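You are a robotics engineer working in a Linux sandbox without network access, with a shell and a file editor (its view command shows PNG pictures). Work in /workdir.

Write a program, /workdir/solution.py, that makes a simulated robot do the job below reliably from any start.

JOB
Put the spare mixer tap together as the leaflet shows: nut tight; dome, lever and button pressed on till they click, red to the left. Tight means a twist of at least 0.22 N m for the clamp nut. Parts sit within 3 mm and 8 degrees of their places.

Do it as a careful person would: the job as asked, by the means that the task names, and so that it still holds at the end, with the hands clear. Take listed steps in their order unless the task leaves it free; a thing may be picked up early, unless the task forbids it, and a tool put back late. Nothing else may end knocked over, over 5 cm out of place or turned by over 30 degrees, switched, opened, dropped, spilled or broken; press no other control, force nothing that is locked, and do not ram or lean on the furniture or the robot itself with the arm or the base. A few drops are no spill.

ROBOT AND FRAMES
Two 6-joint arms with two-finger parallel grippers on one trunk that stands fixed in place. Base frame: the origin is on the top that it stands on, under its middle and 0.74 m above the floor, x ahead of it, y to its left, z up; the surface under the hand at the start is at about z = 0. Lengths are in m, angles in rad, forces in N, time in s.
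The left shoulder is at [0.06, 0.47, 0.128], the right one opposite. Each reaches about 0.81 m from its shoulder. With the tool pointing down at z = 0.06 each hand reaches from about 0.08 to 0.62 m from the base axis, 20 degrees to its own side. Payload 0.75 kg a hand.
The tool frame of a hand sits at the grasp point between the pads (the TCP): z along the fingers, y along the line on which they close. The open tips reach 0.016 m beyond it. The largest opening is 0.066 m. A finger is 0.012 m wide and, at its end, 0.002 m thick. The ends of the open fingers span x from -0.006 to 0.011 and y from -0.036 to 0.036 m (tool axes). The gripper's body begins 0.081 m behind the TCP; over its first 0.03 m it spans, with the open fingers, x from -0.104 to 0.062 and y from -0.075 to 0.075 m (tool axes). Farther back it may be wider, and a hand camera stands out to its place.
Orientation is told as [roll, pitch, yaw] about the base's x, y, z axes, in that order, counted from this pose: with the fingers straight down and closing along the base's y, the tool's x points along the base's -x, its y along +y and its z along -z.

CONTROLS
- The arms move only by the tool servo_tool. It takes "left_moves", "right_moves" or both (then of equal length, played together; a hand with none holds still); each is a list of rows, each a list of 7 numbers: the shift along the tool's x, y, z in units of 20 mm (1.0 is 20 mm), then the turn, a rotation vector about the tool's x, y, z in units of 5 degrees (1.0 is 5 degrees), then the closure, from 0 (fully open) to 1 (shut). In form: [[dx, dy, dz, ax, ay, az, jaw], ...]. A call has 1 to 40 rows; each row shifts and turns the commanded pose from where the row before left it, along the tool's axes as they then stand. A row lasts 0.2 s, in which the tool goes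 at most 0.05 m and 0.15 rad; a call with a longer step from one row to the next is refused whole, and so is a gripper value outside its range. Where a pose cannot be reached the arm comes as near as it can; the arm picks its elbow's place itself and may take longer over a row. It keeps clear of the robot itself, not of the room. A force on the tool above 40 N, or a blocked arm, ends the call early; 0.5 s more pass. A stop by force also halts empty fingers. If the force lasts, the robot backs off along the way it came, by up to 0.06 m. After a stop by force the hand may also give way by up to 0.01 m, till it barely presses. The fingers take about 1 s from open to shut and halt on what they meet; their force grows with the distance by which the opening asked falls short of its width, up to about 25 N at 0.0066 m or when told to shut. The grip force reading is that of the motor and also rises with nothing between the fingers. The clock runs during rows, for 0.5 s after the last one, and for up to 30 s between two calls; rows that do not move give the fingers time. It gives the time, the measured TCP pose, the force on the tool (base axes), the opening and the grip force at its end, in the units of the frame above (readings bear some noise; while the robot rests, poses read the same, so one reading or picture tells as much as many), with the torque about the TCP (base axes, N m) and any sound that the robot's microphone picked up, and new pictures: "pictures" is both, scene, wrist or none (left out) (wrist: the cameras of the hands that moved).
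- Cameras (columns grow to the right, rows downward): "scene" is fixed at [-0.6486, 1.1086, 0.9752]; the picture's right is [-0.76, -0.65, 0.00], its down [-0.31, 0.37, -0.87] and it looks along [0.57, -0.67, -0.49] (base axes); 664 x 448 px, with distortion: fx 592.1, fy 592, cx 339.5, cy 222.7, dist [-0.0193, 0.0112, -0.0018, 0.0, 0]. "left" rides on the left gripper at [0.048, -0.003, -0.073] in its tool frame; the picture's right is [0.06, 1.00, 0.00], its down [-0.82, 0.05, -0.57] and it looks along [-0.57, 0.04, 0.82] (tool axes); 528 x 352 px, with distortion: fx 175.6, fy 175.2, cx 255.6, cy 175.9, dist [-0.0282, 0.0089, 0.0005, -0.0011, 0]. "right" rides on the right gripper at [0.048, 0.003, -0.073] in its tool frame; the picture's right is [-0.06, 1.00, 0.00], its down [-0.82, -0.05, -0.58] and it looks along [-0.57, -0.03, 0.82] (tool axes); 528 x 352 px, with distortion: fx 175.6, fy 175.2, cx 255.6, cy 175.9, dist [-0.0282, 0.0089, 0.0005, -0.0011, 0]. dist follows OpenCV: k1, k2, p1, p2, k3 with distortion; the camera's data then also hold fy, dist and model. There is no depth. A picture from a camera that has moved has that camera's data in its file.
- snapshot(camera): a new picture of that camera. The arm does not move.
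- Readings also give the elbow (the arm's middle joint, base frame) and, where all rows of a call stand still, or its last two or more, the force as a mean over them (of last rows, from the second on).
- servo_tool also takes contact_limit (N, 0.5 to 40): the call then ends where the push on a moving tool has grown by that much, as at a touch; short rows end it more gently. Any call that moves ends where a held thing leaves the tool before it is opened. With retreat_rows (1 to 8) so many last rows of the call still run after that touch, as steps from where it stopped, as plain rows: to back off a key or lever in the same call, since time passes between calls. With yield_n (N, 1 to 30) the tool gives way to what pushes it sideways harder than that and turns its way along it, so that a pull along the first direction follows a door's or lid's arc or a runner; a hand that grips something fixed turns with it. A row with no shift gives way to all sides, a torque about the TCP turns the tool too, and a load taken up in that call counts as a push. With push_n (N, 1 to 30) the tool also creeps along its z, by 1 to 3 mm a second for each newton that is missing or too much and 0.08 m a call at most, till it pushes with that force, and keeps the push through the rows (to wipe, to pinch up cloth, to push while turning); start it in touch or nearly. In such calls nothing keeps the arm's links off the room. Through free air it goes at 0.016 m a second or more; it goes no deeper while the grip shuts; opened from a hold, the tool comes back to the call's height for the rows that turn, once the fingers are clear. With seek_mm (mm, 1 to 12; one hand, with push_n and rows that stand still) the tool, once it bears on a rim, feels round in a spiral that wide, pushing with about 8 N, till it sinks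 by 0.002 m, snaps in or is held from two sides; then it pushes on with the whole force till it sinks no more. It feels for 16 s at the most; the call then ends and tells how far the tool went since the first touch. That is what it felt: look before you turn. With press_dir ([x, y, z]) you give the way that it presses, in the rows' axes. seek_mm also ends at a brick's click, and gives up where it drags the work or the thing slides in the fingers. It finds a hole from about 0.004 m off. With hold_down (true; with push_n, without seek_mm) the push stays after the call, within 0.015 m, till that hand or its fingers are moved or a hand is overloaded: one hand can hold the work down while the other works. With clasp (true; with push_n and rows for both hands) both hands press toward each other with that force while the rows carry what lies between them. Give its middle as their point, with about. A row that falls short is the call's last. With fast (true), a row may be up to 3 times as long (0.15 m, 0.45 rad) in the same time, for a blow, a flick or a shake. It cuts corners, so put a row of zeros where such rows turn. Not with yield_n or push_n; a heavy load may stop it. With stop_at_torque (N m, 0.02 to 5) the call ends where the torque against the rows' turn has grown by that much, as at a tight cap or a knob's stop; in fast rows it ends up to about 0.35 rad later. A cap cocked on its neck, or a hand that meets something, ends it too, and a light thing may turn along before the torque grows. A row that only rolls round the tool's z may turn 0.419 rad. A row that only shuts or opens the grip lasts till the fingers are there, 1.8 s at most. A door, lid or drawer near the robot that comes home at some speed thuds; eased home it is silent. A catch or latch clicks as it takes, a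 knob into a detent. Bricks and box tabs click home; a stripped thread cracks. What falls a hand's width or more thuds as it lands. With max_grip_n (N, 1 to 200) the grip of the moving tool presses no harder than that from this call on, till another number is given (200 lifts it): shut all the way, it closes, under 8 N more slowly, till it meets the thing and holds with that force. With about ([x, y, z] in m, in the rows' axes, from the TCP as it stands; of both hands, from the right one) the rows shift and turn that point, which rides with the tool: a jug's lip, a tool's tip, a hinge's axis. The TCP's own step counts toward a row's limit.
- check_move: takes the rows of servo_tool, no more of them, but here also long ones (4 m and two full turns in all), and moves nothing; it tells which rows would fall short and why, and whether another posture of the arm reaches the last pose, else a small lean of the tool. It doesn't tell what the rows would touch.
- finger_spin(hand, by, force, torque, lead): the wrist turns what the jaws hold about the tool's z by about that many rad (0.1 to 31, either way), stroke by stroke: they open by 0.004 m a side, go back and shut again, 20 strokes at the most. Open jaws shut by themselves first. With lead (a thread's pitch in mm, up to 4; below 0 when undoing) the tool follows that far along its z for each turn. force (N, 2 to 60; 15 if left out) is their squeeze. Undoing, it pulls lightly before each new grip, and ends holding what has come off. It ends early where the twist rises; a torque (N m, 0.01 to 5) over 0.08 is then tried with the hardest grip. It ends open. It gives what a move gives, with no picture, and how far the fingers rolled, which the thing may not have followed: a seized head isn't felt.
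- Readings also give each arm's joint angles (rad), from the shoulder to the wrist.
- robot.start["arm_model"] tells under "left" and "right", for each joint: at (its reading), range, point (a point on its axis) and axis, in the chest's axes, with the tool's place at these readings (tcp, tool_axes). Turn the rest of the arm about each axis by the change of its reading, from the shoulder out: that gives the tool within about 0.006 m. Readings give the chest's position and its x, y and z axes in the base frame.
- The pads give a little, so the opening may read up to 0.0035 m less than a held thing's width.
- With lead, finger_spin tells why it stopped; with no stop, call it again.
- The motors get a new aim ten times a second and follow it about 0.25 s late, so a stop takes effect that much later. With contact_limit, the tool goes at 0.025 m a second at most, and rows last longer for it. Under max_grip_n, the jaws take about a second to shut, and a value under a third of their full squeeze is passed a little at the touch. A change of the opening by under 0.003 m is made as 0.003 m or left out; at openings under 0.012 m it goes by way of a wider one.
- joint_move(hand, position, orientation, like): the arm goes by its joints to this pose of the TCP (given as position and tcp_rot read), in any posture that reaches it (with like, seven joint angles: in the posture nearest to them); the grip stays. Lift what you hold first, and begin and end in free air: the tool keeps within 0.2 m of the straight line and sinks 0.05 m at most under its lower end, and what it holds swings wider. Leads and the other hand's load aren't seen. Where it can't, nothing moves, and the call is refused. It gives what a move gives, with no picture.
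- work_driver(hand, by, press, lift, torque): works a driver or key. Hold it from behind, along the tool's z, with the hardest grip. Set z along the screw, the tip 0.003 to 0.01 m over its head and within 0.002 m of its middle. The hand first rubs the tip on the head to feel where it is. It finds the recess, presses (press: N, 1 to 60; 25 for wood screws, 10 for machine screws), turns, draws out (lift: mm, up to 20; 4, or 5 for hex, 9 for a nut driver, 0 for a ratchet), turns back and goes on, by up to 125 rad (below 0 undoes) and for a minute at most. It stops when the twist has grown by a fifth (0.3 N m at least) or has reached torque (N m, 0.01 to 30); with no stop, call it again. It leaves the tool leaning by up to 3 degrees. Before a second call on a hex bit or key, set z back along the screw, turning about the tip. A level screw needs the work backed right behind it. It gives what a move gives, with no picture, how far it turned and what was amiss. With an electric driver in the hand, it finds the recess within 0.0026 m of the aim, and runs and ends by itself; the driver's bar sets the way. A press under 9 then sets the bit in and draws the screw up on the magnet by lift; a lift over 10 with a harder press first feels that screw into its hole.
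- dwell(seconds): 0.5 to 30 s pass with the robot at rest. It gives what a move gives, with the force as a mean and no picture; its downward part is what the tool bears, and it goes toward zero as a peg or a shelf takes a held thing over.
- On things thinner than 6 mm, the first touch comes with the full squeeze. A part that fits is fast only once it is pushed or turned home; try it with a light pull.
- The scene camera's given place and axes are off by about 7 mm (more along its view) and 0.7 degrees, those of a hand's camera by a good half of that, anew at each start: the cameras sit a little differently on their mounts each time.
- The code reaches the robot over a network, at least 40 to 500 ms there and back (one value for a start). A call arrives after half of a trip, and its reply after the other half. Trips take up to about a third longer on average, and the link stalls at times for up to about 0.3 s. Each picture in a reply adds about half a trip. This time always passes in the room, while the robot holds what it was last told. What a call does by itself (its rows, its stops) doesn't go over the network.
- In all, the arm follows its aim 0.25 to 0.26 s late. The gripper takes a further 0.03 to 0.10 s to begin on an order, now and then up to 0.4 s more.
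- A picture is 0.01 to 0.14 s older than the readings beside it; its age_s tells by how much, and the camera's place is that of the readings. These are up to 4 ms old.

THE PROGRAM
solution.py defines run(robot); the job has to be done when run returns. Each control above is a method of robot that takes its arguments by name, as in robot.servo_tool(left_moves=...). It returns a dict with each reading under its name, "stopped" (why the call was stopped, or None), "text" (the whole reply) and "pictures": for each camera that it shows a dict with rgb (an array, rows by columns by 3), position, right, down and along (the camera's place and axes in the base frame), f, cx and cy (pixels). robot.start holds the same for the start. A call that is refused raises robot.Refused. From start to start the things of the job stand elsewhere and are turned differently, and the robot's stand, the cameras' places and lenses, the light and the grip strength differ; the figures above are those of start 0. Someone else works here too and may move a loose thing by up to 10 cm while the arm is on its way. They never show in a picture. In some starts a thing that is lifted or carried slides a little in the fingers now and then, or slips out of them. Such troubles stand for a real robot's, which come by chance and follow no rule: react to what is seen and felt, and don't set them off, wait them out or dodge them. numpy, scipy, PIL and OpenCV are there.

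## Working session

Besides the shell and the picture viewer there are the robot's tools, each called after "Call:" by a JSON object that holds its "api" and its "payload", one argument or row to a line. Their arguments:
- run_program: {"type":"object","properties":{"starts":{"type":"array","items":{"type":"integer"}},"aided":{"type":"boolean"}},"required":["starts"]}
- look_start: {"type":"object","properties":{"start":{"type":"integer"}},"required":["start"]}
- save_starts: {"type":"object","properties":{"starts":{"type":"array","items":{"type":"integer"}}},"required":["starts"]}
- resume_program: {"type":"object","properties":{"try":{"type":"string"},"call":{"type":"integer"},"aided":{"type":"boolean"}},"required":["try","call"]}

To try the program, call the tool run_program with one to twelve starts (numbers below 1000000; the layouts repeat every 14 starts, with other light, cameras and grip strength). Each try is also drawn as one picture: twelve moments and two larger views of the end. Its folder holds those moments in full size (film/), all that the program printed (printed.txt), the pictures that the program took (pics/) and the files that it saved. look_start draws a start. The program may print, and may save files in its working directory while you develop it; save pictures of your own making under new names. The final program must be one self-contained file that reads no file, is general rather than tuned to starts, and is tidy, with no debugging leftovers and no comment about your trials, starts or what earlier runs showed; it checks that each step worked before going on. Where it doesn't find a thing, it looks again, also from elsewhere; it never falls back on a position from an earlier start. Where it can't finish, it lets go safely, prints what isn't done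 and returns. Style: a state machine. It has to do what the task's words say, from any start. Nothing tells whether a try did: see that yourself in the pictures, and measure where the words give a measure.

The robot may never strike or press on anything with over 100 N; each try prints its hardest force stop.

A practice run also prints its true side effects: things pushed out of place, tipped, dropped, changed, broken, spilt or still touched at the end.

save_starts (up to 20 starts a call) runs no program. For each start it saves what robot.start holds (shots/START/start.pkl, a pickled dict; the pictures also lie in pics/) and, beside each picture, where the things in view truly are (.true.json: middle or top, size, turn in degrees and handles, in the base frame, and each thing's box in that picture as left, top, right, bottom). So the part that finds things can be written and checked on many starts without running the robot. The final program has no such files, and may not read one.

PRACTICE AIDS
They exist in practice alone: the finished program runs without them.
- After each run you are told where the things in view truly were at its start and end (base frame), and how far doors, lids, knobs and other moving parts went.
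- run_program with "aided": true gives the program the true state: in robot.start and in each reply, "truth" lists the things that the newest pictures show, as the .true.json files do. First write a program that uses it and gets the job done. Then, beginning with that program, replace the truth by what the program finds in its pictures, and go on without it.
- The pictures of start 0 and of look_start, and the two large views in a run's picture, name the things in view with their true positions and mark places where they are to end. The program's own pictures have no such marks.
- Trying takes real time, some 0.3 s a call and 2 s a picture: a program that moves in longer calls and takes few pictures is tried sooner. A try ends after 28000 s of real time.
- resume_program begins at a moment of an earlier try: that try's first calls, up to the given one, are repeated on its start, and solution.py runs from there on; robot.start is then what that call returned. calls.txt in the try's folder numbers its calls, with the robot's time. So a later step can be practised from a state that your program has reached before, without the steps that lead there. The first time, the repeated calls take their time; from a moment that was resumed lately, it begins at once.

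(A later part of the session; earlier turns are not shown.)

```bash
cd /workdir && ls && wc -l src/*.py dev.py && cat build.sh && cat src/a_geom.py src/b_shapes.py
```

```text
ba1.py
ba2.py
base.py
build.sh
crop.py
dev.py
e1.py
e2.py
e3.py
ef.py
em.py
fing.py
kin.py
mk.sh
mont.py
pics
plot.py
runs
shots
sol.py
solution.py
src
start0
sysid.py
t1.py
t2.py
t3.py
t4.py
v
x1.py
x2.py
   97 src/a_geom.py
  127 src/b_shapes.py
  104 src/c_shot.py
   91 src/d_belief.py
  133 src/e_hand.py
   98 src/e_move.py
  106 src/f_track.py
   40 dev.py
  796 total
#!/bin/bash
# build.sh [extra files]: sol.py = library, solution.py = library + extras
cat /workdir/src/*.py > /workdir/sol.py
cat /workdir/sol.py "$@" > /workdir/solution.py
"""Puts the spare mixer tap together.

The hand cameras follow the outlines of the parts.  One Kalman filter holds where the parts are and how far
each arm truly is from its readings, and all moves are planned in these true places.  A state machine takes
part after part through: find, pick, line up, put on, fasten, check.

Lengths are in mm and angles in rad; poses are 4 x 4 matrices.  In a part's own frame z is up, the origin
is the middle of its foot, and the front of the tap lies toward -y.
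"""
from dataclasses import dataclass, field
from enum import Enum, auto
from functools import cached_property

import cv2
import numpy as np
from scipy.spatial.transform import Rotation


# ---------------------------------------------------------------- geometry

UP = np.array([0.0, 0.0, 1.0])
FINGERS_DOWN = np.diag([-1.0, 1.0, -1.0])


def rotation(vector):
    return cv2.Rodrigues(np.array(vector, float))[0]


def rotation_vector(matrix):
    return Rotation.from_matrix(matrix).as_rotvec()


def pose(position=(0, 0, 0), axes=np.eye(3)):
    result = np.eye(4)
    result[:3, :3], result[:3, 3] = axes, position
    return result


def turned(yaw):
    return pose(axes=rotation(UP * yaw))


def raised(frame, height):
    return pose(UP * height) @ frame


def nudge(step):
    """The pose of a small shift and turn, given as six numbers."""
    return pose(step[:3], rotation(step[3:]))


def difference(goal, frame):
    """The shift and turn, in base axes, that lead from a frame to a goal."""
    return np.r_[goal[:3, 3] - frame[:3, 3], rotation_vector(goal[:3, :3] @ frame[:3, :3].T)]


def inverse(frame):
    return pose(-frame[:3, :3].T @ frame[:3, 3], frame[:3, :3].T)


def placed(frame, points):
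    return np.asarray(points, float) @ frame[:3, :3].T + frame[:3, 3]


def twist_map(frame):
    """Maps a nudge of a frame to a twist about the base's origin."""
    result = np.zeros((6, 6))
    result[:3, :3] = result[3:, 3:] = frame[:3, :3]
    result[:3, 3:] = np.cross(frame[:3, 3], frame[:3, :3].T).T
    return result


def yaw_of(frame):
    return np.arctan2(frame[1, 0] - frame[0, 1], frame[0, 0] + frame[1, 1])


def tilt_of(frame):
    return np.arccos(np.clip(frame[2, 2], -1, 1))


def wrap(angle):
    return (angle + np.pi) % (2 * np.pi) - np.pi


def heading(yaw):
    return np.array([np.cos(yaw), np.sin(yaw), 0.0])


def unit(vectors):
    return vectors / (np.linalg.norm(vectors, axis=-1, keepdims=True) + 1e-12)


def tool_axes(yaw, lean):
    """Fingers down, leaning their tips toward the heading yaw and closing across it."""
    return rotation(UP * yaw) @ rotation([0, -lean, 0]) @ FINGERS_DOWN


# ---------------------------------------------------------------- shapes

@dataclass
class Edge:
    """Points on an edge.  Seen from outside, the material lies to the left of the tangents."""
    points: np.ndarray
    tangents: np.ndarray
    look: str
    facing: np.ndarray = None       # if given, a point counts only where this vector is toward the eye


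@dataclass
class Tube:
    """A solid round its frame's z.  It hides what is behind it; with a look, its flanks are edges."""
    inner: float
    outer: float
    bottom: float
    top: float
    look: str = None
    frame: np.ndarray = field(default_factory=pose)

    def flanks(self, eye):
        eye = placed(inverse(self.frame), eye)
        distance = np.hypot(eye[0], eye[1])
        if self.look is None or distance < self.outer + 2:
            return []
        toward, half = np.arctan2(eye[1], eye[0]), np.arccos(self.outer / distance)
        edges = []
        for side in (-1, 1):
            foot = self.outer * heading(toward + side * half)
            ends = placed(self.frame, [foot + UP * self.bottom, foot + UP * self.top][::side])
            edges.append(line(*ends, self.look))
        return edges

    def hides(self, points, eye, margin):
        back = inverse(self.frame)
        points = placed(back, points)
        rays = placed(back, eye) - points + 1e-9
        a = (self.bottom - margin - points[:, 2]) / rays[:, 2]
        b = (self.top + margin - points[:, 2]) / rays[:, 2]
        enter, leave = np.maximum(np.minimum(a, b), 0), np.minimum(np.maximum(a, b), 1)
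        nearest = np.clip(-(points[:, :2] * rays[:, :2]).sum(1) / (rays[:, :2] ** 2).sum(1), enter, leave)
        radii = [np.linalg.norm(points[:, :2] + t[:, None] * rays[:, :2], axis=1) for t in (nearest, enter, leave)]
        return (leave > enter) & (radii[0] < self.outer + margin) & (np.maximum(*radii[1:]) > self.inner - margin)


@dataclass
class Shape:
    edges: list
    tubes: list = ()

    def outline(self, eye):
        """Points, tangents, looks and edge numbers of what an eye in the shape's frame can see of it."""
        edges = self.edges + [edge for tube in self.tubes for edge in tube.flanks(eye)]
        points = np.vstack([edge.points for edge in edges])
        number = np.repeat(np.arange(len(edges)), [len(edge.points) for edge in edges])
        seen = np.concatenate([np.ones(len(edge.points), bool) if edge.facing is None
                               else (edge.facing * (eye - edge.points)).sum(1) > 0 for edge in edges])
        for tube in self.tubes:
            seen &= ~tube.hides(points, eye, -0.3)
        looks = np.array([edge.look for edge in edges])[number]
        return points[seen], np.vstack([edge.tangents for edge in edges])[seen], looks[seen], number[seen]


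def circle(radius, z, look, side=0, gap=0.0):
    """A negative radius makes a hole's edge.  side 1 keeps the near half and -1 the far half; gap leaves the front out."""
    count = int(np.clip(1.7 * abs(radius), 20, 44))
    angles = (np.arange(count) + 0.5) * 2 * np.pi / count
    angles = angles[np.abs(wrap(angles + np.pi / 2)) > gap]
    outward = np.c_[np.cos(angles), np.sin(angles), 0 * angles]
    return Edge(abs(radius) * outward + UP * z, np.sign(radius) * np.cross(UP, outward), look,
                side * outward if side else None)


def line(start, end, look, facing=None):
    start, end = np.array(start, float), np.array(end, float)
    count = int(np.clip(np.linalg.norm(end - start) / 3, 3, 22))
    share = (np.arange(count)[:, None] + 1) / (count + 1)
    return Edge(start + share * (end - start), np.tile(unit(end - start), (count, 1)), look,
                None if facing is None else np.tile(facing, (count, 1)))


def rectangle(half_x, half_y, z, look, side=0, corner=0.0):
    edges = []
    for quarter in range(4):
        outward, along = heading(quarter * np.pi / 2), heading((quarter + 1) * np.pi / 2)
        out, half = (half_y, half_x - corner) if quarter % 2 else (half_x, half_y - corner)
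        middle = out * outward + UP * z
        edges.append(line(middle - half * along, middle + half * along, look, side * outward if side else None))
    return edges


def bar(radius, start, end, look=None):
    """A round bar that lies in the plane x = 0."""
    along = unit(np.subtract(end, start))
    axes = np.column_stack([[1, 0, 0], np.cross(along, [1, 0, 0]), along])
    return Tube(0, radius, 0, np.linalg.norm(np.subtract(end, start)), look, pose(start, axes))


BOARD_TOP, BODY_TOP = 30.0, 108.0

BODY = Shape([circle(21, BODY_TOP, "any", -1, gap=0.25), circle(-18.3, BODY_TOP, "any", gap=0.25),
              circle(21, BOARD_TOP, "any"), circle(21, 55.4, "line"), circle(21, 83.8, "line"),
              line([3.5, -20.7, 88], [3.5, -20.7, BODY_TOP], "any"),
              line([-3.5, -20.7, 88], [-3.5, -20.7, BODY_TOP], "any"),
              *rectangle(90, 70, BOARD_TOP, "any")],
             [Tube(18.3, 21, BOARD_TOP, BODY_TOP, "any")])
TRAY = Shape(rectangle(100, 140, 11, "hue", -1, 15) + rectangle(96, 136, 0, "hue", 1, 15))
SEAL = Shape([circle(27.5, 4, "dark", -1), circle(27.5, 0, "dark", 1), circle(-21.2, 4, "dark", 1)], [Tube(21.2, 27.5, 0, 4)])
PLINTH = Shape([circle(27.5, 10, "any"), circle(-21.5, 10, "any")], [Tube(21.5, 27.5, 0, 10)])
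RING = Shape([circle(26.3, 5, "light"), circle(-21.5, 5, "light")], [Tube(21.5, 26.3, 0, 5)])
SPOUT = Shape([circle(26.5, 40, "any"), circle(-21.5, 40, "any"), circle(26.5, 0, "any", 1)],
              [Tube(21.5, 26.5, 0, 40, "any"), bar(8.5, (0, -28, 28), (0, -128, 44), "any"),
               Tube(0, 11, 22, 56, frame=pose((0, -140, 0)))])
CARTRIDGE = Shape([circle(17.5, 37, "blue"), circle(17.5, 0, "blue", 1), circle(12, 50, "light"),
                   circle(-12, 37, "blue", 1), *rectangle(4.5, 4.5, 64, "light")],
                  [Tube(0, 17.5, 0, 37, "blue"), Tube(0, 12, 37, 50), Tube(0, 4.5, 50, 64)])
NUT = Shape([circle(24, 16, "any", -1), circle(-12.5, 16, "any"), circle(27, 0, "any", 1)],
            [Tube(12.5, 24, 0, 16), Tube(12.5, 27, 0, 3)])
DOME = Shape([circle(-12.7, 22, "any"), circle(28, 14, "any")], [Tube(12.7, 28, 0, 14), Tube(12.7, 18, 14, 21)])
LEVER = Shape([circle(7, 28, "light"), circle(21.5, 19, "any", gap=0.5), circle(18, 23, "any"),
               line([7, -85, 24], [7, -25, 16], "any"), line([-7, -25, 16], [-7, -85, 24], "any")],
              [Tube(0, 21.5, 0, 19), Tube(0, 18, 19, 23), Tube(0, 7, 23, 28)])
BUTTON = Shape([circle(10, 11, "dark"), circle(12, 10, "light", -1), line([0, 9, 11], [0, -9, 11], "blue")],
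               [Tube(0, 12, 0, 10)])
```

```bash
cd /workdir && cat src/c_shot.py src/d_belief.py src/e_hand.py
```

```text
# ---------------------------------------------------------------- pictures

# The edge of a finger as a hand camera sees it: tool axes, with y counted from the pad's face.
FINGER = np.array([(15.23, 17.79, -20.0), (8.03, 0.42, 17.5), (-1.67, -0.12, 16.07), (-22.8, 5.77, -41.92)])
STEP = 0.5      # pixels between the samples of a profile across an edge


def finger_corners(opening):
    right = FINGER + [0, opening / 2, 0]
    return right, (right * [1, -1, 1])[::-1]


def sample(image, spots):
    spots = spots.astype(np.float32)
    return cv2.remap(image, spots[..., 0], spots[..., 1], cv2.INTER_LINEAR, borderMode=cv2.BORDER_REPLICATE)


class Shot:
    """One picture of a hand camera."""

    def __init__(self, hand, picture):
        self.hand = hand
        self.rgb = picture["rgb"]
        self.focal = np.array([picture["f"], picture["fy"]]) * 0.994
        self.middle = np.array([picture["cx"], picture["cy"]])
        self.distortion = picture["dist"]
        self.image = cv2.GaussianBlur(self.rgb.astype(np.float32), (0, 0), 0.7)
        logs = np.log(self.image + 12)
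        self.hue = 150 * (logs - logs.mean(2, keepdims=True))

    def pixels(self, points):
        """Where points, given in the camera's frame, appear."""
        depth = np.maximum(points[..., 2], 1.0)
        x, y = points[..., 0] / depth, points[..., 1] / depth
        square = np.minimum(x * x + y * y, 6)
        k1, k2, p1, p2, _ = self.distortion
        gain = 1 + k1 * square + k2 * square * square
        bent = np.stack([x * gain + 2 * p1 * x * y + p2 * (square + 2 * x * x),
                         y * gain + 2 * p2 * x * y + p1 * (square + 2 * y * y)], -1)
        return bent * self.focal + self.middle

    @cached_property
    def free(self):
        """Mask of the pixels that show neither the fingers nor the picture's border."""
        mask = np.ones(self.rgb.shape[:2], np.uint8)
        for corners in finger_corners(self.hand.opening):
            a, b, c, d = self.pixels(placed(inverse(self.hand.mount()), corners))
            wedge = [b, c, c + 600 * unit(d - c), b + 600 * unit(a - b)]
            cv2.fillConvexPoly(mask, np.round(wedge).astype(np.int32), 0)
        return cv2.erode(mask, np.ones((7, 7), np.uint8), borderValue=0)

    def shows(self, spots):
        index = np.clip(np.round(spots), 0, np.array(self.free.shape[::-1]) - 1).astype(int)
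        return self.free[index[..., 1], index[..., 0]] > 0

    def profiles(self, spots, inward, looks, reach):
        """How strong an edge of the wanted look is, from -reach to reach pixels across each spot."""
        offsets = np.arange(-reach - 2, reach + 2 + STEP / 2, STEP)
        across = spots[:, None] + offsets[:, None] * inward[:, None]
        along = inward[:, None, ::-1] * [1, -1]
        colour, hue = (sum(sample(image, across + k * along) for k in (-1, 0, 1)) / 3
                       for image in (self.image, self.hue))
        rise, hue_rise = ((values[:, 6:-2] - values[:, 2:-6]) / 2 for values in (colour, hue))
        size, light = np.linalg.norm(rise, axis=2), colour.sum(2) / 1.7
        agrees = {"any": True, "light": rise[..., 1:].sum(2) > 0, "dark": rise.sum(2) < 0,
                  "blue": hue_rise[..., 2] > hue_rise[..., 0]}
        strength = {look: size * sign for look, sign in agrees.items()}
        strength["hue"] = np.linalg.norm(hue_rise, axis=2)
        strength["line"] = np.maximum(np.minimum(light[:, :-8], light[:, 8:]) - light[:, 4:-4], 0)
        return np.array([strength[look][row] for row, look in enumerate(looks)])


def nearest_peaks(profiles, expected, width):
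    """Offset and strength of the edge that each profile has near the expected offset."""
    before, here, after = profiles[:, :-2], profiles[:, 1:-1], profiles[:, 2:]
    offsets = (np.arange(here.shape[1]) - (here.shape[1] - 1) / 2) * STEP
    offsets = offsets + STEP * np.clip(0.5 * (after - before) / (2 * here - before - after + 1e-6), -1, 1)
    here = here * ((here >= before) & (here > after))
    best = (np.sqrt(here) * np.exp(-0.5 * ((offsets - expected[:, None]) / width) ** 2)).argmax(1)
    rows = np.arange(len(profiles))
    return offsets[rows, best], here[rows, best]


def best_guess(profiles, jacobian, covariance):
    """The likely step that brings most points of an outline onto edges, by a random search that narrows."""
    random = np.random.default_rng(0)
    values, vectors = np.linalg.eigh(covariance)
    root = vectors * np.sqrt(np.maximum(values, 0))
    motion = (jacobian @ root / STEP).astype(np.float32)
    crest = profiles / (profiles + 8)
    crest = (crest - cv2.GaussianBlur(crest, (25, 1), 6)).astype(np.float32)
    values, vectors = np.linalg.eigh(motion.T @ motion / len(motion))
    guesses = 1.3 * random.normal(size=(2400, 6))
    rows = np.arange(len(profiles))
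    for blur in (3.0, 2.0, 1.2, 0.8):
        table = cv2.GaussianBlur(crest, (13, 1), blur)
        columns = np.clip(guesses @ motion.T + table.shape[1] / 2, 0, table.shape[1] - 1).astype(int)
        score = table[rows, columns].sum(1) - 0.12 * (guesses ** 2).sum(1)
        best = guesses[np.argsort(-score)[:40]]
        spread = vectors * np.minimum(0.6 * blur / np.sqrt(np.maximum(values, 1e-9)), 0.15 * blur)
        guesses = np.vstack([best, np.repeat(best, 30, 0) + random.normal(size=(1200, 6)) @ spread.T])
    return root @ best[0]


# ---------------------------------------------------------------- what is believed

class Belief:
    """Mean and covariance of all errors: those of the arms and of the things' places."""

    SIZE = 160

    def __init__(self):
        self.mean, self.cov, self.used = np.zeros(self.SIZE), np.zeros((self.SIZE, self.SIZE)), 0

    def add(self, sigmas):
        slot = slice(self.used, self.used + len(sigmas))
        self.used = slot.stop
        self.reset(slot, sigmas)
        return slot

    def reset(self, slot, sigmas):
        self.mean[slot] = self.cov[slot] = self.cov[:, slot] = 0
        self.loosen(slot, sigmas)

    def loosen(self, slot, sigmas):
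        self.cov[slot, slot] += np.diag(np.square(sigmas))

    def fade(self, slot, keep, sigmas):
        self.mean[slot] *= keep
        self.cov[slot] *= keep
        self.cov[:, slot] *= keep
        self.loosen(slot, np.sqrt(1 - keep ** 2) * np.array(sigmas))

    def gain(self, jacobian, information):
        spread = self.cov @ jacobian.T
        return spread @ np.linalg.inv(np.eye(len(jacobian)) + information @ jacobian @ spread)

    def narrow(self, jacobian, information):
        self.cov -= self.gain(jacobian, information) @ information @ jacobian @ self.cov
        self.cov = (self.cov + self.cov.T) / 2

    def measure(self, jacobian, surprise, sigmas):
        information = np.diag(1 / np.square(sigmas))
        self.mean += self.gain(jacobian, information) @ information @ surprise
        self.narrow(jacobian, information)


def doubt(across, height=None, tilt=0.0, yaw=0.0):
    """Standard deviations of a pose."""
    return np.array([across, across, across if height is None else height, tilt, tilt, yaw])


class Thing:
    """Something with a shape that lies on the table, or rides on a hand or on another thing."""

    def __init__(self, belief, name, shape):
        self.belief, self.name, self.shape = belief, name, shape
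        self.slot = belief.add(np.zeros(6))
        self.parent = self.base = None

    @property
    def known(self):
        return self.base is not None

    def put(self, base, sigmas, parent=None):
        self.base, self.parent = base, parent
        self.belief.reset(self.slot, sigmas)

    def loosen(self, sigmas):
        self.belief.loosen(self.slot, sigmas)

    def local(self):
        return self.base @ nudge(self.belief.mean[self.slot])

    def pose(self):
        return self.parent.pose() @ self.local() if self.parent else self.local()

    def jacobian(self):
        result = self.parent.jacobian() if self.parent else np.zeros((6, Belief.SIZE))
        result[:, self.slot] += twist_map(self.pose())
        return result

    def hand_over(self, parent, sigmas):
        """Lets the thing ride on another parent from where it is now."""
        frame, jacobian = self.pose(), self.jacobian()
        if parent:
            jacobian = jacobian - parent.jacobian()
        change = np.eye(Belief.SIZE)
        change[self.slot] = np.linalg.solve(twist_map(frame), jacobian)
        self.belief.cov = change @ self.belief.cov @ change.T
        self.belief.mean[self.slot] = 0
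        self.base, self.parent = inverse(parent.pose()) @ frame if parent else frame, parent
        self.loosen(sigmas)


# ---------------------------------------------------------------- arms

JOINTS = [0, 1, 3, 4, 5, 6]
WIDEST = 66.0


class Chain:
    """An arm as its readings tell it."""

    def __init__(self, start, side):
        model, chest = start["arm_model"][side], np.array(start["chest position"])
        self.rest = np.array(model["at"])[JOINTS]
        self.points = 1000 * (np.array(model["point"])[JOINTS] + chest)
        self.axes = unit(np.array(model["axis"])[JOINTS])
        self.tool = pose(1000 * (model["tcp"] + chest), Rotation.from_matrix(np.transpose(model["tool_axes"])).as_matrix())
        self.limits = np.array(model["range"])[JOINTS] + [0.12, -0.12]
        self.limits[2, 0] = 0.42

    def forward(self, joints):
        """The tool's pose, and a point on each joint's axis with that axis."""
        turn, shift, points, axes = np.eye(3), np.zeros(3), [], []
        for point, axis, angle in zip(self.points, self.axes, joints - self.rest):
            point, axis = turn @ point + shift, turn @ axis
            step = rotation(axis * angle)
            turn, shift = step @ turn, step @ (shift - point) + point
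            points.append(point)
            axes.append(axis)
        return pose(shift, turn) @ self.tool, np.array(points), np.array(axes)

    def solve(self, goal, joints):
        """Joint angles near the given ones that bring the tool to the goal, or None."""
        scale = np.array([1, 1, 1, 300, 300, 300])
        for _ in range(40):
            tool, points, axes = self.forward(joints)
            error = difference(goal, tool) * scale
            if np.abs(error).max() < 1e-3:
                return joints
            jacobian = np.vstack([np.cross(axes, tool[:3, 3] - points).T, 300 * axes.T])
            step = np.linalg.solve(jacobian.T @ jacobian + np.eye(6), jacobian.T @ error)
            joints = joints + step * min(1, 0.4 / np.abs(step).max())
        return None

    def loads(self, joints):
        """A rough measure, in N m, of the arm's weight on each joint."""
        tool, points, axes = self.forward(joints)
        middles = (points[1] + points[2]) / 2, (points[2] + points[4]) / 2, (points[4] + tool[:3, 3]) / 2
        return sum(0.0085 * (np.cross(UP, middle - points) * axes).sum(1) * (np.arange(6) <= last)
                   for middle, last in zip(middles, (1, 2, 5)))


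class Arm:
    """Where a hand and its camera truly are."""

    WANDER = np.array([0.8, 0.8, 0.8, 0.004, 0.004, 0.004])

    def __init__(self, start, side, belief):
        self.side, self.belief = side, belief
        self.sign = 1 if side == "left" else -1
        self.chain = Chain(start, side)
        self.offset, self.sag = belief.add([0.03] * 6), belief.add([0.012] * 6)
        self.stand, self.wander = belief.add(doubt(3, 3, 0.006, 0.006)), belief.add(self.WANDER)
        self.mounting = belief.add([4, 3, 4.5, 0.004, 0.004, 0.004])
        s = self.sign
        axes = np.transpose([(0.0599 * s, 0.9982, 0), (-0.8167, 0.0489 * s, -0.575), (-0.5739, 0.0346 * s, 0.8182)])
        self.drawn_mount = pose((47.6, -2.8 * s, -73.5), Rotation.from_matrix(axes).as_matrix())
        self.joints = self.chain.rest
        self.read(start)

    def read(self, reply):
        axes = Rotation.from_euler("xyz", reply[self.side + "_tcp_rot"]).as_matrix() @ FINGERS_DOWN
        self.reading = pose(1000 * np.array(reply[self.side + "_position"]), axes)
        self.opening = 1000 * reply[self.side + "_grip_width"]
        coarse = np.array(reply[self.side + "_joint angles"])[JOINTS]
        joints = self.chain.solve(self.reading, coarse)
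        joints = coarse if joints is None else joints
        self.belief.fade(self.wander, np.exp(-np.linalg.norm(joints - self.joints) / 1.5 - 0.002), self.WANDER)
        self.joints, self.loads = joints, self.chain.loads(joints)

    def bent(self, joints, loads):
        return joints + self.belief.mean[self.offset] + self.belief.mean[self.sag] * loads

    def footing(self):
        shoulder = pose(self.chain.points[1])
        return shoulder @ nudge(self.belief.mean[self.stand]) @ inverse(shoulder)

    def pose(self):
        tool = self.chain.forward(self.bent(self.joints, self.loads))[0]
        return self.footing() @ tool @ nudge(self.belief.mean[self.wander])

    def jacobian(self):
        _, points, axes = self.chain.forward(self.bent(self.joints, self.loads))
        result = np.zeros((6, Belief.SIZE))
        result[:, self.offset] = np.vstack([np.cross(points, axes).T, axes.T])
        result[:, self.sag] = result[:, self.offset] * self.loads
        result[:, self.stand] = twist_map(pose(self.chain.points[1]))
        result[:, self.wander] = twist_map(self.pose())
        return result

    def mount(self):
        error = self.belief.mean[self.mounting]
        return pose(self.drawn_mount[:3, 3] + error[:3], rotation(error[3:]) @ self.drawn_mount[:3, :3])

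    def camera(self):
        return self.pose() @ self.mount()

    def camera_jacobian(self):
        result = self.jacobian()
        result[:, self.mounting] = twist_map(self.pose() @ pose(self.mount()[:3, 3]))
        return result

    def joints_for(self, goal, joints):
        """The readings, near the given ones, at which the tool is truly at the goal; None if out of reach."""
        wanted = inverse(self.footing()) @ goal @ inverse(nudge(self.belief.mean[self.wander]))
        bent = self.chain.solve(wanted, joints)
        if bent is None:
            return None
        joints = bent
        for _ in range(3):
            joints = joints + bent - self.bent(joints, self.chain.loads(joints))
        inside = (joints > self.chain.limits[:, 0]) & (joints < self.chain.limits[:, 1])
        return joints if inside.all() else None

    def outward(self, point):
        """The heading from the shoulder to a point."""
        return np.arctan2(*(point - self.chain.points[1])[1::-1])

    def posture(self, goal):
        """As joints_for, from any posture."""
        outward, yaw = self.outward(goal[:3, 3]), np.arctan2(-goal[0, 1], goal[1, 1])
        seed = np.array([-self.sign * outward, 0.1, 1.6, 0, 1.4, self.sign * wrap(yaw - outward)])
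        return self.joints_for(goal, seed)
```

```bash
cd /workdir && cat src/e_move.py src/f_track.py dev.py
```

```text
class Trouble(Exception):
    """A step did not go as planned."""


class Hand(Arm):
    """Moves an arm in true places, making up for the friction in its joints."""

    def __init__(self, robot, side, belief):
        super().__init__(robot.start, side, belief)
        self.robot = robot
        self.command, self.jaw = self.reading, 0.0
        self.heard = ""

    def call(self, control, **arguments):
        reply = getattr(self.robot, control)(**arguments)
        self.read(reply)
        self.heard += reply["text"]
        if "now the measured" in reply["text"]:
            self.command = self.reading
        return reply

    def shot(self):
        still = {self.side + "_moves": [[0] * 6 + [self.jaw]]}
        return Shot(self, self.call("servo_tool", pictures="wrist", **still)["pictures"][self.side])

    def send(self, commands, **options):
        """Plays commanded poses as rows.  Tells whether they all ran."""
        rows, ends, last = [], [], self.command
        for command in commands:
            step = difference(command, last)
            count = int(max(np.linalg.norm(step[:3]) / 45, np.linalg.norm(step[3:]) / 0.14)) + 1
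            for _ in range(count):
                back = last[:3, :3].T / count
                rows.append([*map(float, back @ step[:3] / 20), *map(float, np.degrees(back @ step[3:]) / 5), self.jaw])
                last = pose(last[:3, 3] + step[:3] / count, rotation(step[3:] / count) @ last[:3, :3])
                ends.append(last)
        for first in range(0, len(rows), 40):
            self.command = ends[first:first + 40][-1]
            if self.call("servo_tool", **{self.side + "_moves": rows[first:first + 40]}, **options)["stopped"]:
                return False
        return True

    def path(self, start, end, pace):
        """Joint angles along a straight line, in steps of about pace that start and end gently."""
        first, last = self.chain.forward(start)[0][:3, 3], self.chain.forward(end)[0][:3, 3]
        count = int(1.3 * max(np.linalg.norm(last - first) / pace, np.abs(end - start).max() / 0.13)) + 1
        shares = np.arange(1, count + 1) / count
        path = []
        for share in (shares + 0.5 - 0.5 * np.cos(np.pi * shares)) / 2:
            between = start + share * (end - start)
            joints = self.chain.solve(pose(first + share * (last - first), self.chain.forward(between)[0][:3, :3]), between)
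            path.append(between if joints is None or joints[2] < 0.35 else joints)
        return path

    def friction(self, joints):
        """The middle and half the width of the band in which a command leaves shoulder and elbow at rest."""
        _, shoulder, elbow = self.chain.loads(joints)[:3]
        return (np.array([0, 11 - 2.35 * shoulder, 22 - 6.8 * elbow, 0, 0, 0]) / 1000,
                np.array([0, 7.5 + 1.6 * abs(shoulder), 7, 0, 0, 0]) / 1000)

    def aim(self, goal):
        joints = self.posture(goal)
        if joints is None:
            raise Trouble(f"a pose is out of the {self.side} hand's reach")
        return joints

    def move(self, *goals, pace=30.0):
        """Takes the tool through true poses to within a few mm, and leaves its joints slack."""
        path = [self.joints]
        for goal in goals:
            path += self.path(path[-1], self.aim(goal), pace)
        commands, lead = [], np.zeros(6)
        for before, joints in zip(path, path[1:]):
            (middle, half), step = self.friction(joints), joints - before
            lead = lead + (np.sign(step) * half - lead) * (1 - np.exp(-np.abs(step) / 0.006))
            commands.append(joints + middle + lead)
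        return self.send([self.chain.forward(q)[0] for q in commands + [commands[-1], path[-1] + middle]])

    def shift(self, offset, turn=(0, 0, 0), about=None, pace=4.0, **options):
        """Moves the command on by a true offset and a turn about a point, keeping its lead over the tool."""
        frame = self.pose()
        about = frame[:3, 3] if about is None else about
        goal = pose(about + offset, rotation(turn)) @ pose(-about) @ frame
        step = difference(self.chain.forward(self.aim(goal))[0], self.chain.forward(self.joints)[0])
        count = int(max(np.linalg.norm(step[:3]), 100 * np.linalg.norm(step[3:])) / pace) + 1
        return self.send([pose(self.command[:3, 3] + share * step[:3], rotation(share * step[3:]) @ self.command[:3, :3])
                          for share in np.arange(1, count + 1) / count], **options)

    def lead(self):
        """How far the command lies below the place at which it would leave the tool slack."""
        slack = self.chain.forward(self.joints + self.friction(self.joints)[0])[0]
        return slack[2, 3] - self.command[2, 3]

    def grip(self, opening, force=200):
        self.jaw = float(np.clip(1 - opening / WIDEST, 0, 1))
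        self.send([self.command], max_grip_n=force)


# ---------------------------------------------------------------- following outlines

class Outline:
    """A thing's edges as a picture should show them, and how they move when the thing does."""

    def __init__(self, thing, shot, others):
        camera, frame = shot.hand.camera(), thing.pose()
        to_camera = inverse(camera) @ frame
        points, tangents, looks, number = thing.shape.outline(inverse(to_camera)[:3, 3])
        self.possible = len(points)
        near = placed(to_camera, points)
        spots = shot.pixels(near)
        seen = shot.shows(spots) & (near[:, 2] > 25)
        for other in others:
            if other is not thing and other.known and other.shape.tubes and seen.any():
                to_other = inverse(other.pose())
                inside, eye = placed(to_other @ frame, points), placed(to_other, camera[:3, 3])
                for tube in other.shape.tubes:
                    seen &= ~tube.hides(inside, eye, 0.5 if other.parent is not thing.parent else -0.2)
        self.points, self.spots, self.looks, self.number = points[seen], spots[seen], looks[seen], number[seen]
        self.tangents = tangents[seen]
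        slopes = np.stack([shot.pixels(near[seen] + 0.01 * axis) - self.spots for axis in to_camera[:3, :3].T], 1) / 0.01
        self.inward = unit(np.einsum("nk,nki->ni", self.tangents, slopes))[:, ::-1] * [1, -1]
        pull = np.einsum("nki,ni->nk", slopes, self.inward)
        self.motion = np.c_[pull, np.cross(self.points, pull)]
        self.jacobian = np.linalg.solve(twist_map(frame), thing.jacobian() - shot.hand.camera_jacobian())


def normal_equations(motion, offsets, weights, number):
    """Least squares in which each edge may lie a little to one side as a whole."""
    information, pull = motion.T @ (motion * weights[:, None]), motion.T @ (weights * offsets)
    for edge in np.unique(number):
        w = weights * (number == edge)
        common, total = motion.T @ w, w.sum() + 1 / 0.25 ** 2
        information -= np.outer(common, common) / total
        pull -= common * (w @ offsets) / total
    return information, pull


def track(thing, shot, others, least=0.45):
    """Fits a thing's outline to a picture.  Returns the share of it that was found, or None if it is out of view.

    The belief takes the fit over only if that share is at least the given one."""
    belief = thing.belief
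    prior = belief.mean.copy()
    for turn, width in enumerate((1.8, 1.3, 1.0)):
        outline = Outline(thing, shot, others)
        if len(outline.spots) < 14:
            belief.mean = prior
            return None
        motion, jacobian = outline.motion, outline.jacobian
        covariance = jacobian @ belief.cov @ jacobian.T
        spread = np.sqrt(np.maximum(((motion @ covariance) * motion).sum(1), 0)).max() if turn == 0 else 0
        profiles = shot.profiles(outline.spots, outline.inward, outline.looks, int(min(3 * spread + 4, 45)))
        step = best_guess(profiles, motion, covariance) if spread > 0.7 else np.zeros(6)
        offsets, strength = nearest_peaks(profiles, motion @ step, width)
        drift = jacobian @ (prior - belief.mean)
        for _ in range(3):
            found = strength ** 2 / (strength ** 2 + 5.0 ** 2) / (1 + ((offsets - motion @ step) / (0.55 * width)) ** 2) ** 2
            information, pull = normal_equations(motion, offsets, found / 0.45 ** 2, outline.number)
            change = belief.gain(jacobian, information) @ (pull - information @ drift)
            step = drift + jacobian @ change
        belief.mean = prior + change
    share = np.mean((strength > 3) & (np.abs(offsets - motion @ step) < 0.8))
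    if share >= least:
        belief.narrow(jacobian, information)
    else:
        belief.mean = prior
    return share


def calibrate(shot):
    """Finds how the camera sits on its hand from the outline of the open fingers."""
    hand, belief = shot.hand, shot.hand.belief
    edges = [line(a, b, "dark") for corners in finger_corners(hand.opening) for a, b in zip(corners, corners[1:])]
    points, tangents = np.vstack([e.points for e in edges]), np.vstack([e.tangents for e in edges])
    shade = np.log(np.minimum(shot.image.max(2), 110) + 10)

    def project():
        to_camera = inverse(hand.mount())
        spots = shot.pixels(placed(to_camera, points))
        slopes = np.stack([shot.pixels(placed(to_camera, points + 0.01 * axis)) - spots for axis in np.eye(3)], 1) / 0.01
        return spots, slopes, unit(np.einsum("nk,nki->ni", tangents, slopes))[:, ::-1] * [1, -1]

    prior = belief.mean.copy()
    shift = belief.mean[hand.mounting][:3]
    for span in (14, 3):
        spots, slopes, inward = project()
        grid = np.stack(np.meshgrid(*[np.linspace(-span, span, 17)] * 3), -1).reshape(-1, 3)
        moved = spots - np.einsum("gk,nki->gni", grid, slopes)
        contrast = np.clip(sample(shade, moved - 2 * inward) - sample(shade, moved + 2 * inward), 0, 0.7)
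        shift += grid[contrast.mean(1).argmax()]
    jacobian = np.eye(Belief.SIZE)[hand.mounting]
    for width in (2.0, 1.2, 1.0):
        spots, slopes, inward = project()
        pull = -np.einsum("nki,ni->nk", slopes, inward)
        motion = np.c_[pull, np.cross(points - hand.mount()[:3, 3], pull)]
        offsets, strength = nearest_peaks(shot.profiles(spots, inward, ["dark"] * len(spots), 4), 0 * spots[:, 0], width)
        weights = (strength > 5) / (1 + (offsets / (0.55 * width)) ** 2) ** 2 / 0.6 ** 2
        information = motion.T @ (motion * weights[:, None])
        surprise = motion.T @ (weights * offsets) - information @ jacobian @ (prior - belief.mean)
        belief.mean = prior + belief.gain(jacobian, information) @ surprise
    belief.narrow(jacobian, information)
    return np.mean(np.abs(offsets) < 0.8)


# ---- dev harness
import pickle,time,os,traceback
np.set_printoptions(precision=2,suppress=True,linewidth=220)
SH={'tap body':BODY,'base seal':SEAL,'chrome plinth':PLINTH,'bearing ring':RING,'swivel spout':SPOUT,'tap cartridge':CARTRIDGE,'clamp nut':NUT,'chrome dome':DOME,'tap lever':LEVER,'index button':BUTTON,'green tray':TRAY,'yellow tray':TRAY}
OFF={'swivel spout':62.5,'tap lever':32.5,'tap cartridge':1.5}
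def truth_pose(t):
    return pose((t['centre'][0]*1e3,t['centre'][1]*1e3,t['foot_top_z'][0]*1e3))@turned(np.radians(t['yaw']))@pose((0,OFF.get(t['name'],0),0))
def extra(r): return [l for l in r['text'].split('\n') if not l.startswith(('time_s','left_','right_','chest','stops so far'))and 'joints allow' not in l and l.strip()]
class Log:
    def __init__(s,robot):
        s._r=robot; s.start=robot.start; s.Refused=robot.Refused; s.log=[('start',{},s.pack(robot.start),None)]; s.note=None; s.last=robot.start
    def pack(s,r):
        r=dict(r); r['pictures']={c:{**p,'rgb':cv2.imencode('.png',p['rgb'])[1]} for c,p in (r.get('pictures') or {}).items() if c!='scene'}; return r
    def __getattr__(s,n):
        f=getattr(s._r,n)
        def g(**k):
            r=f(**k); s.log.append((n,k,s.pack(r),s.note)); s.last=r
            if extra(r): print('   >>',len(s.log)-1,n,extra(r))
            return r
        return g
    def save(s): pickle.dump(s.log,open('log.pkl','wb'))
def load_log(run):
    L=pickle.load(open(run+'/log.pkl','rb'))
    for e in L:
        for p in (e[2].get('pictures') or {}).values():
            if p['rgb'].ndim<3: p['rgb']=cv2.imdecode(p['rgb'],1)
    return L
def draw(shot,things,k=2):
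    im=cv2.resize(shot.rgb[...,::-1],None,fx=k,fy=k,interpolation=cv2.INTER_CUBIC)
    for t in things:
        if t.known:
            for u in Outline(t,shot,things).spots: cv2.circle(im,(int((u[0]+.5)*k*16),int((u[1]+.5)*k*16)),6*k,(255,0,255),-1,cv2.LINE_AA,4)
    return im
def truth_things(B,truth,sig=.4):
    order=['green tray','yellow tray','tap body']; things=[]
    for t in sorted(truth,key=lambda t:order.index(t['name']) if t['name'] in order else 9):
        if t['name'] in SH and 'yaw' in t:
            th=Thing(B,t['name'],SH[t['name']]); th.put(truth_pose(t),doubt(sig if t['name'] not in OFF else 1,.1,.001,.006)); things.append(th)
    return things
DEG=np.array([1,1,1,57.3,57.3,57.3])
```

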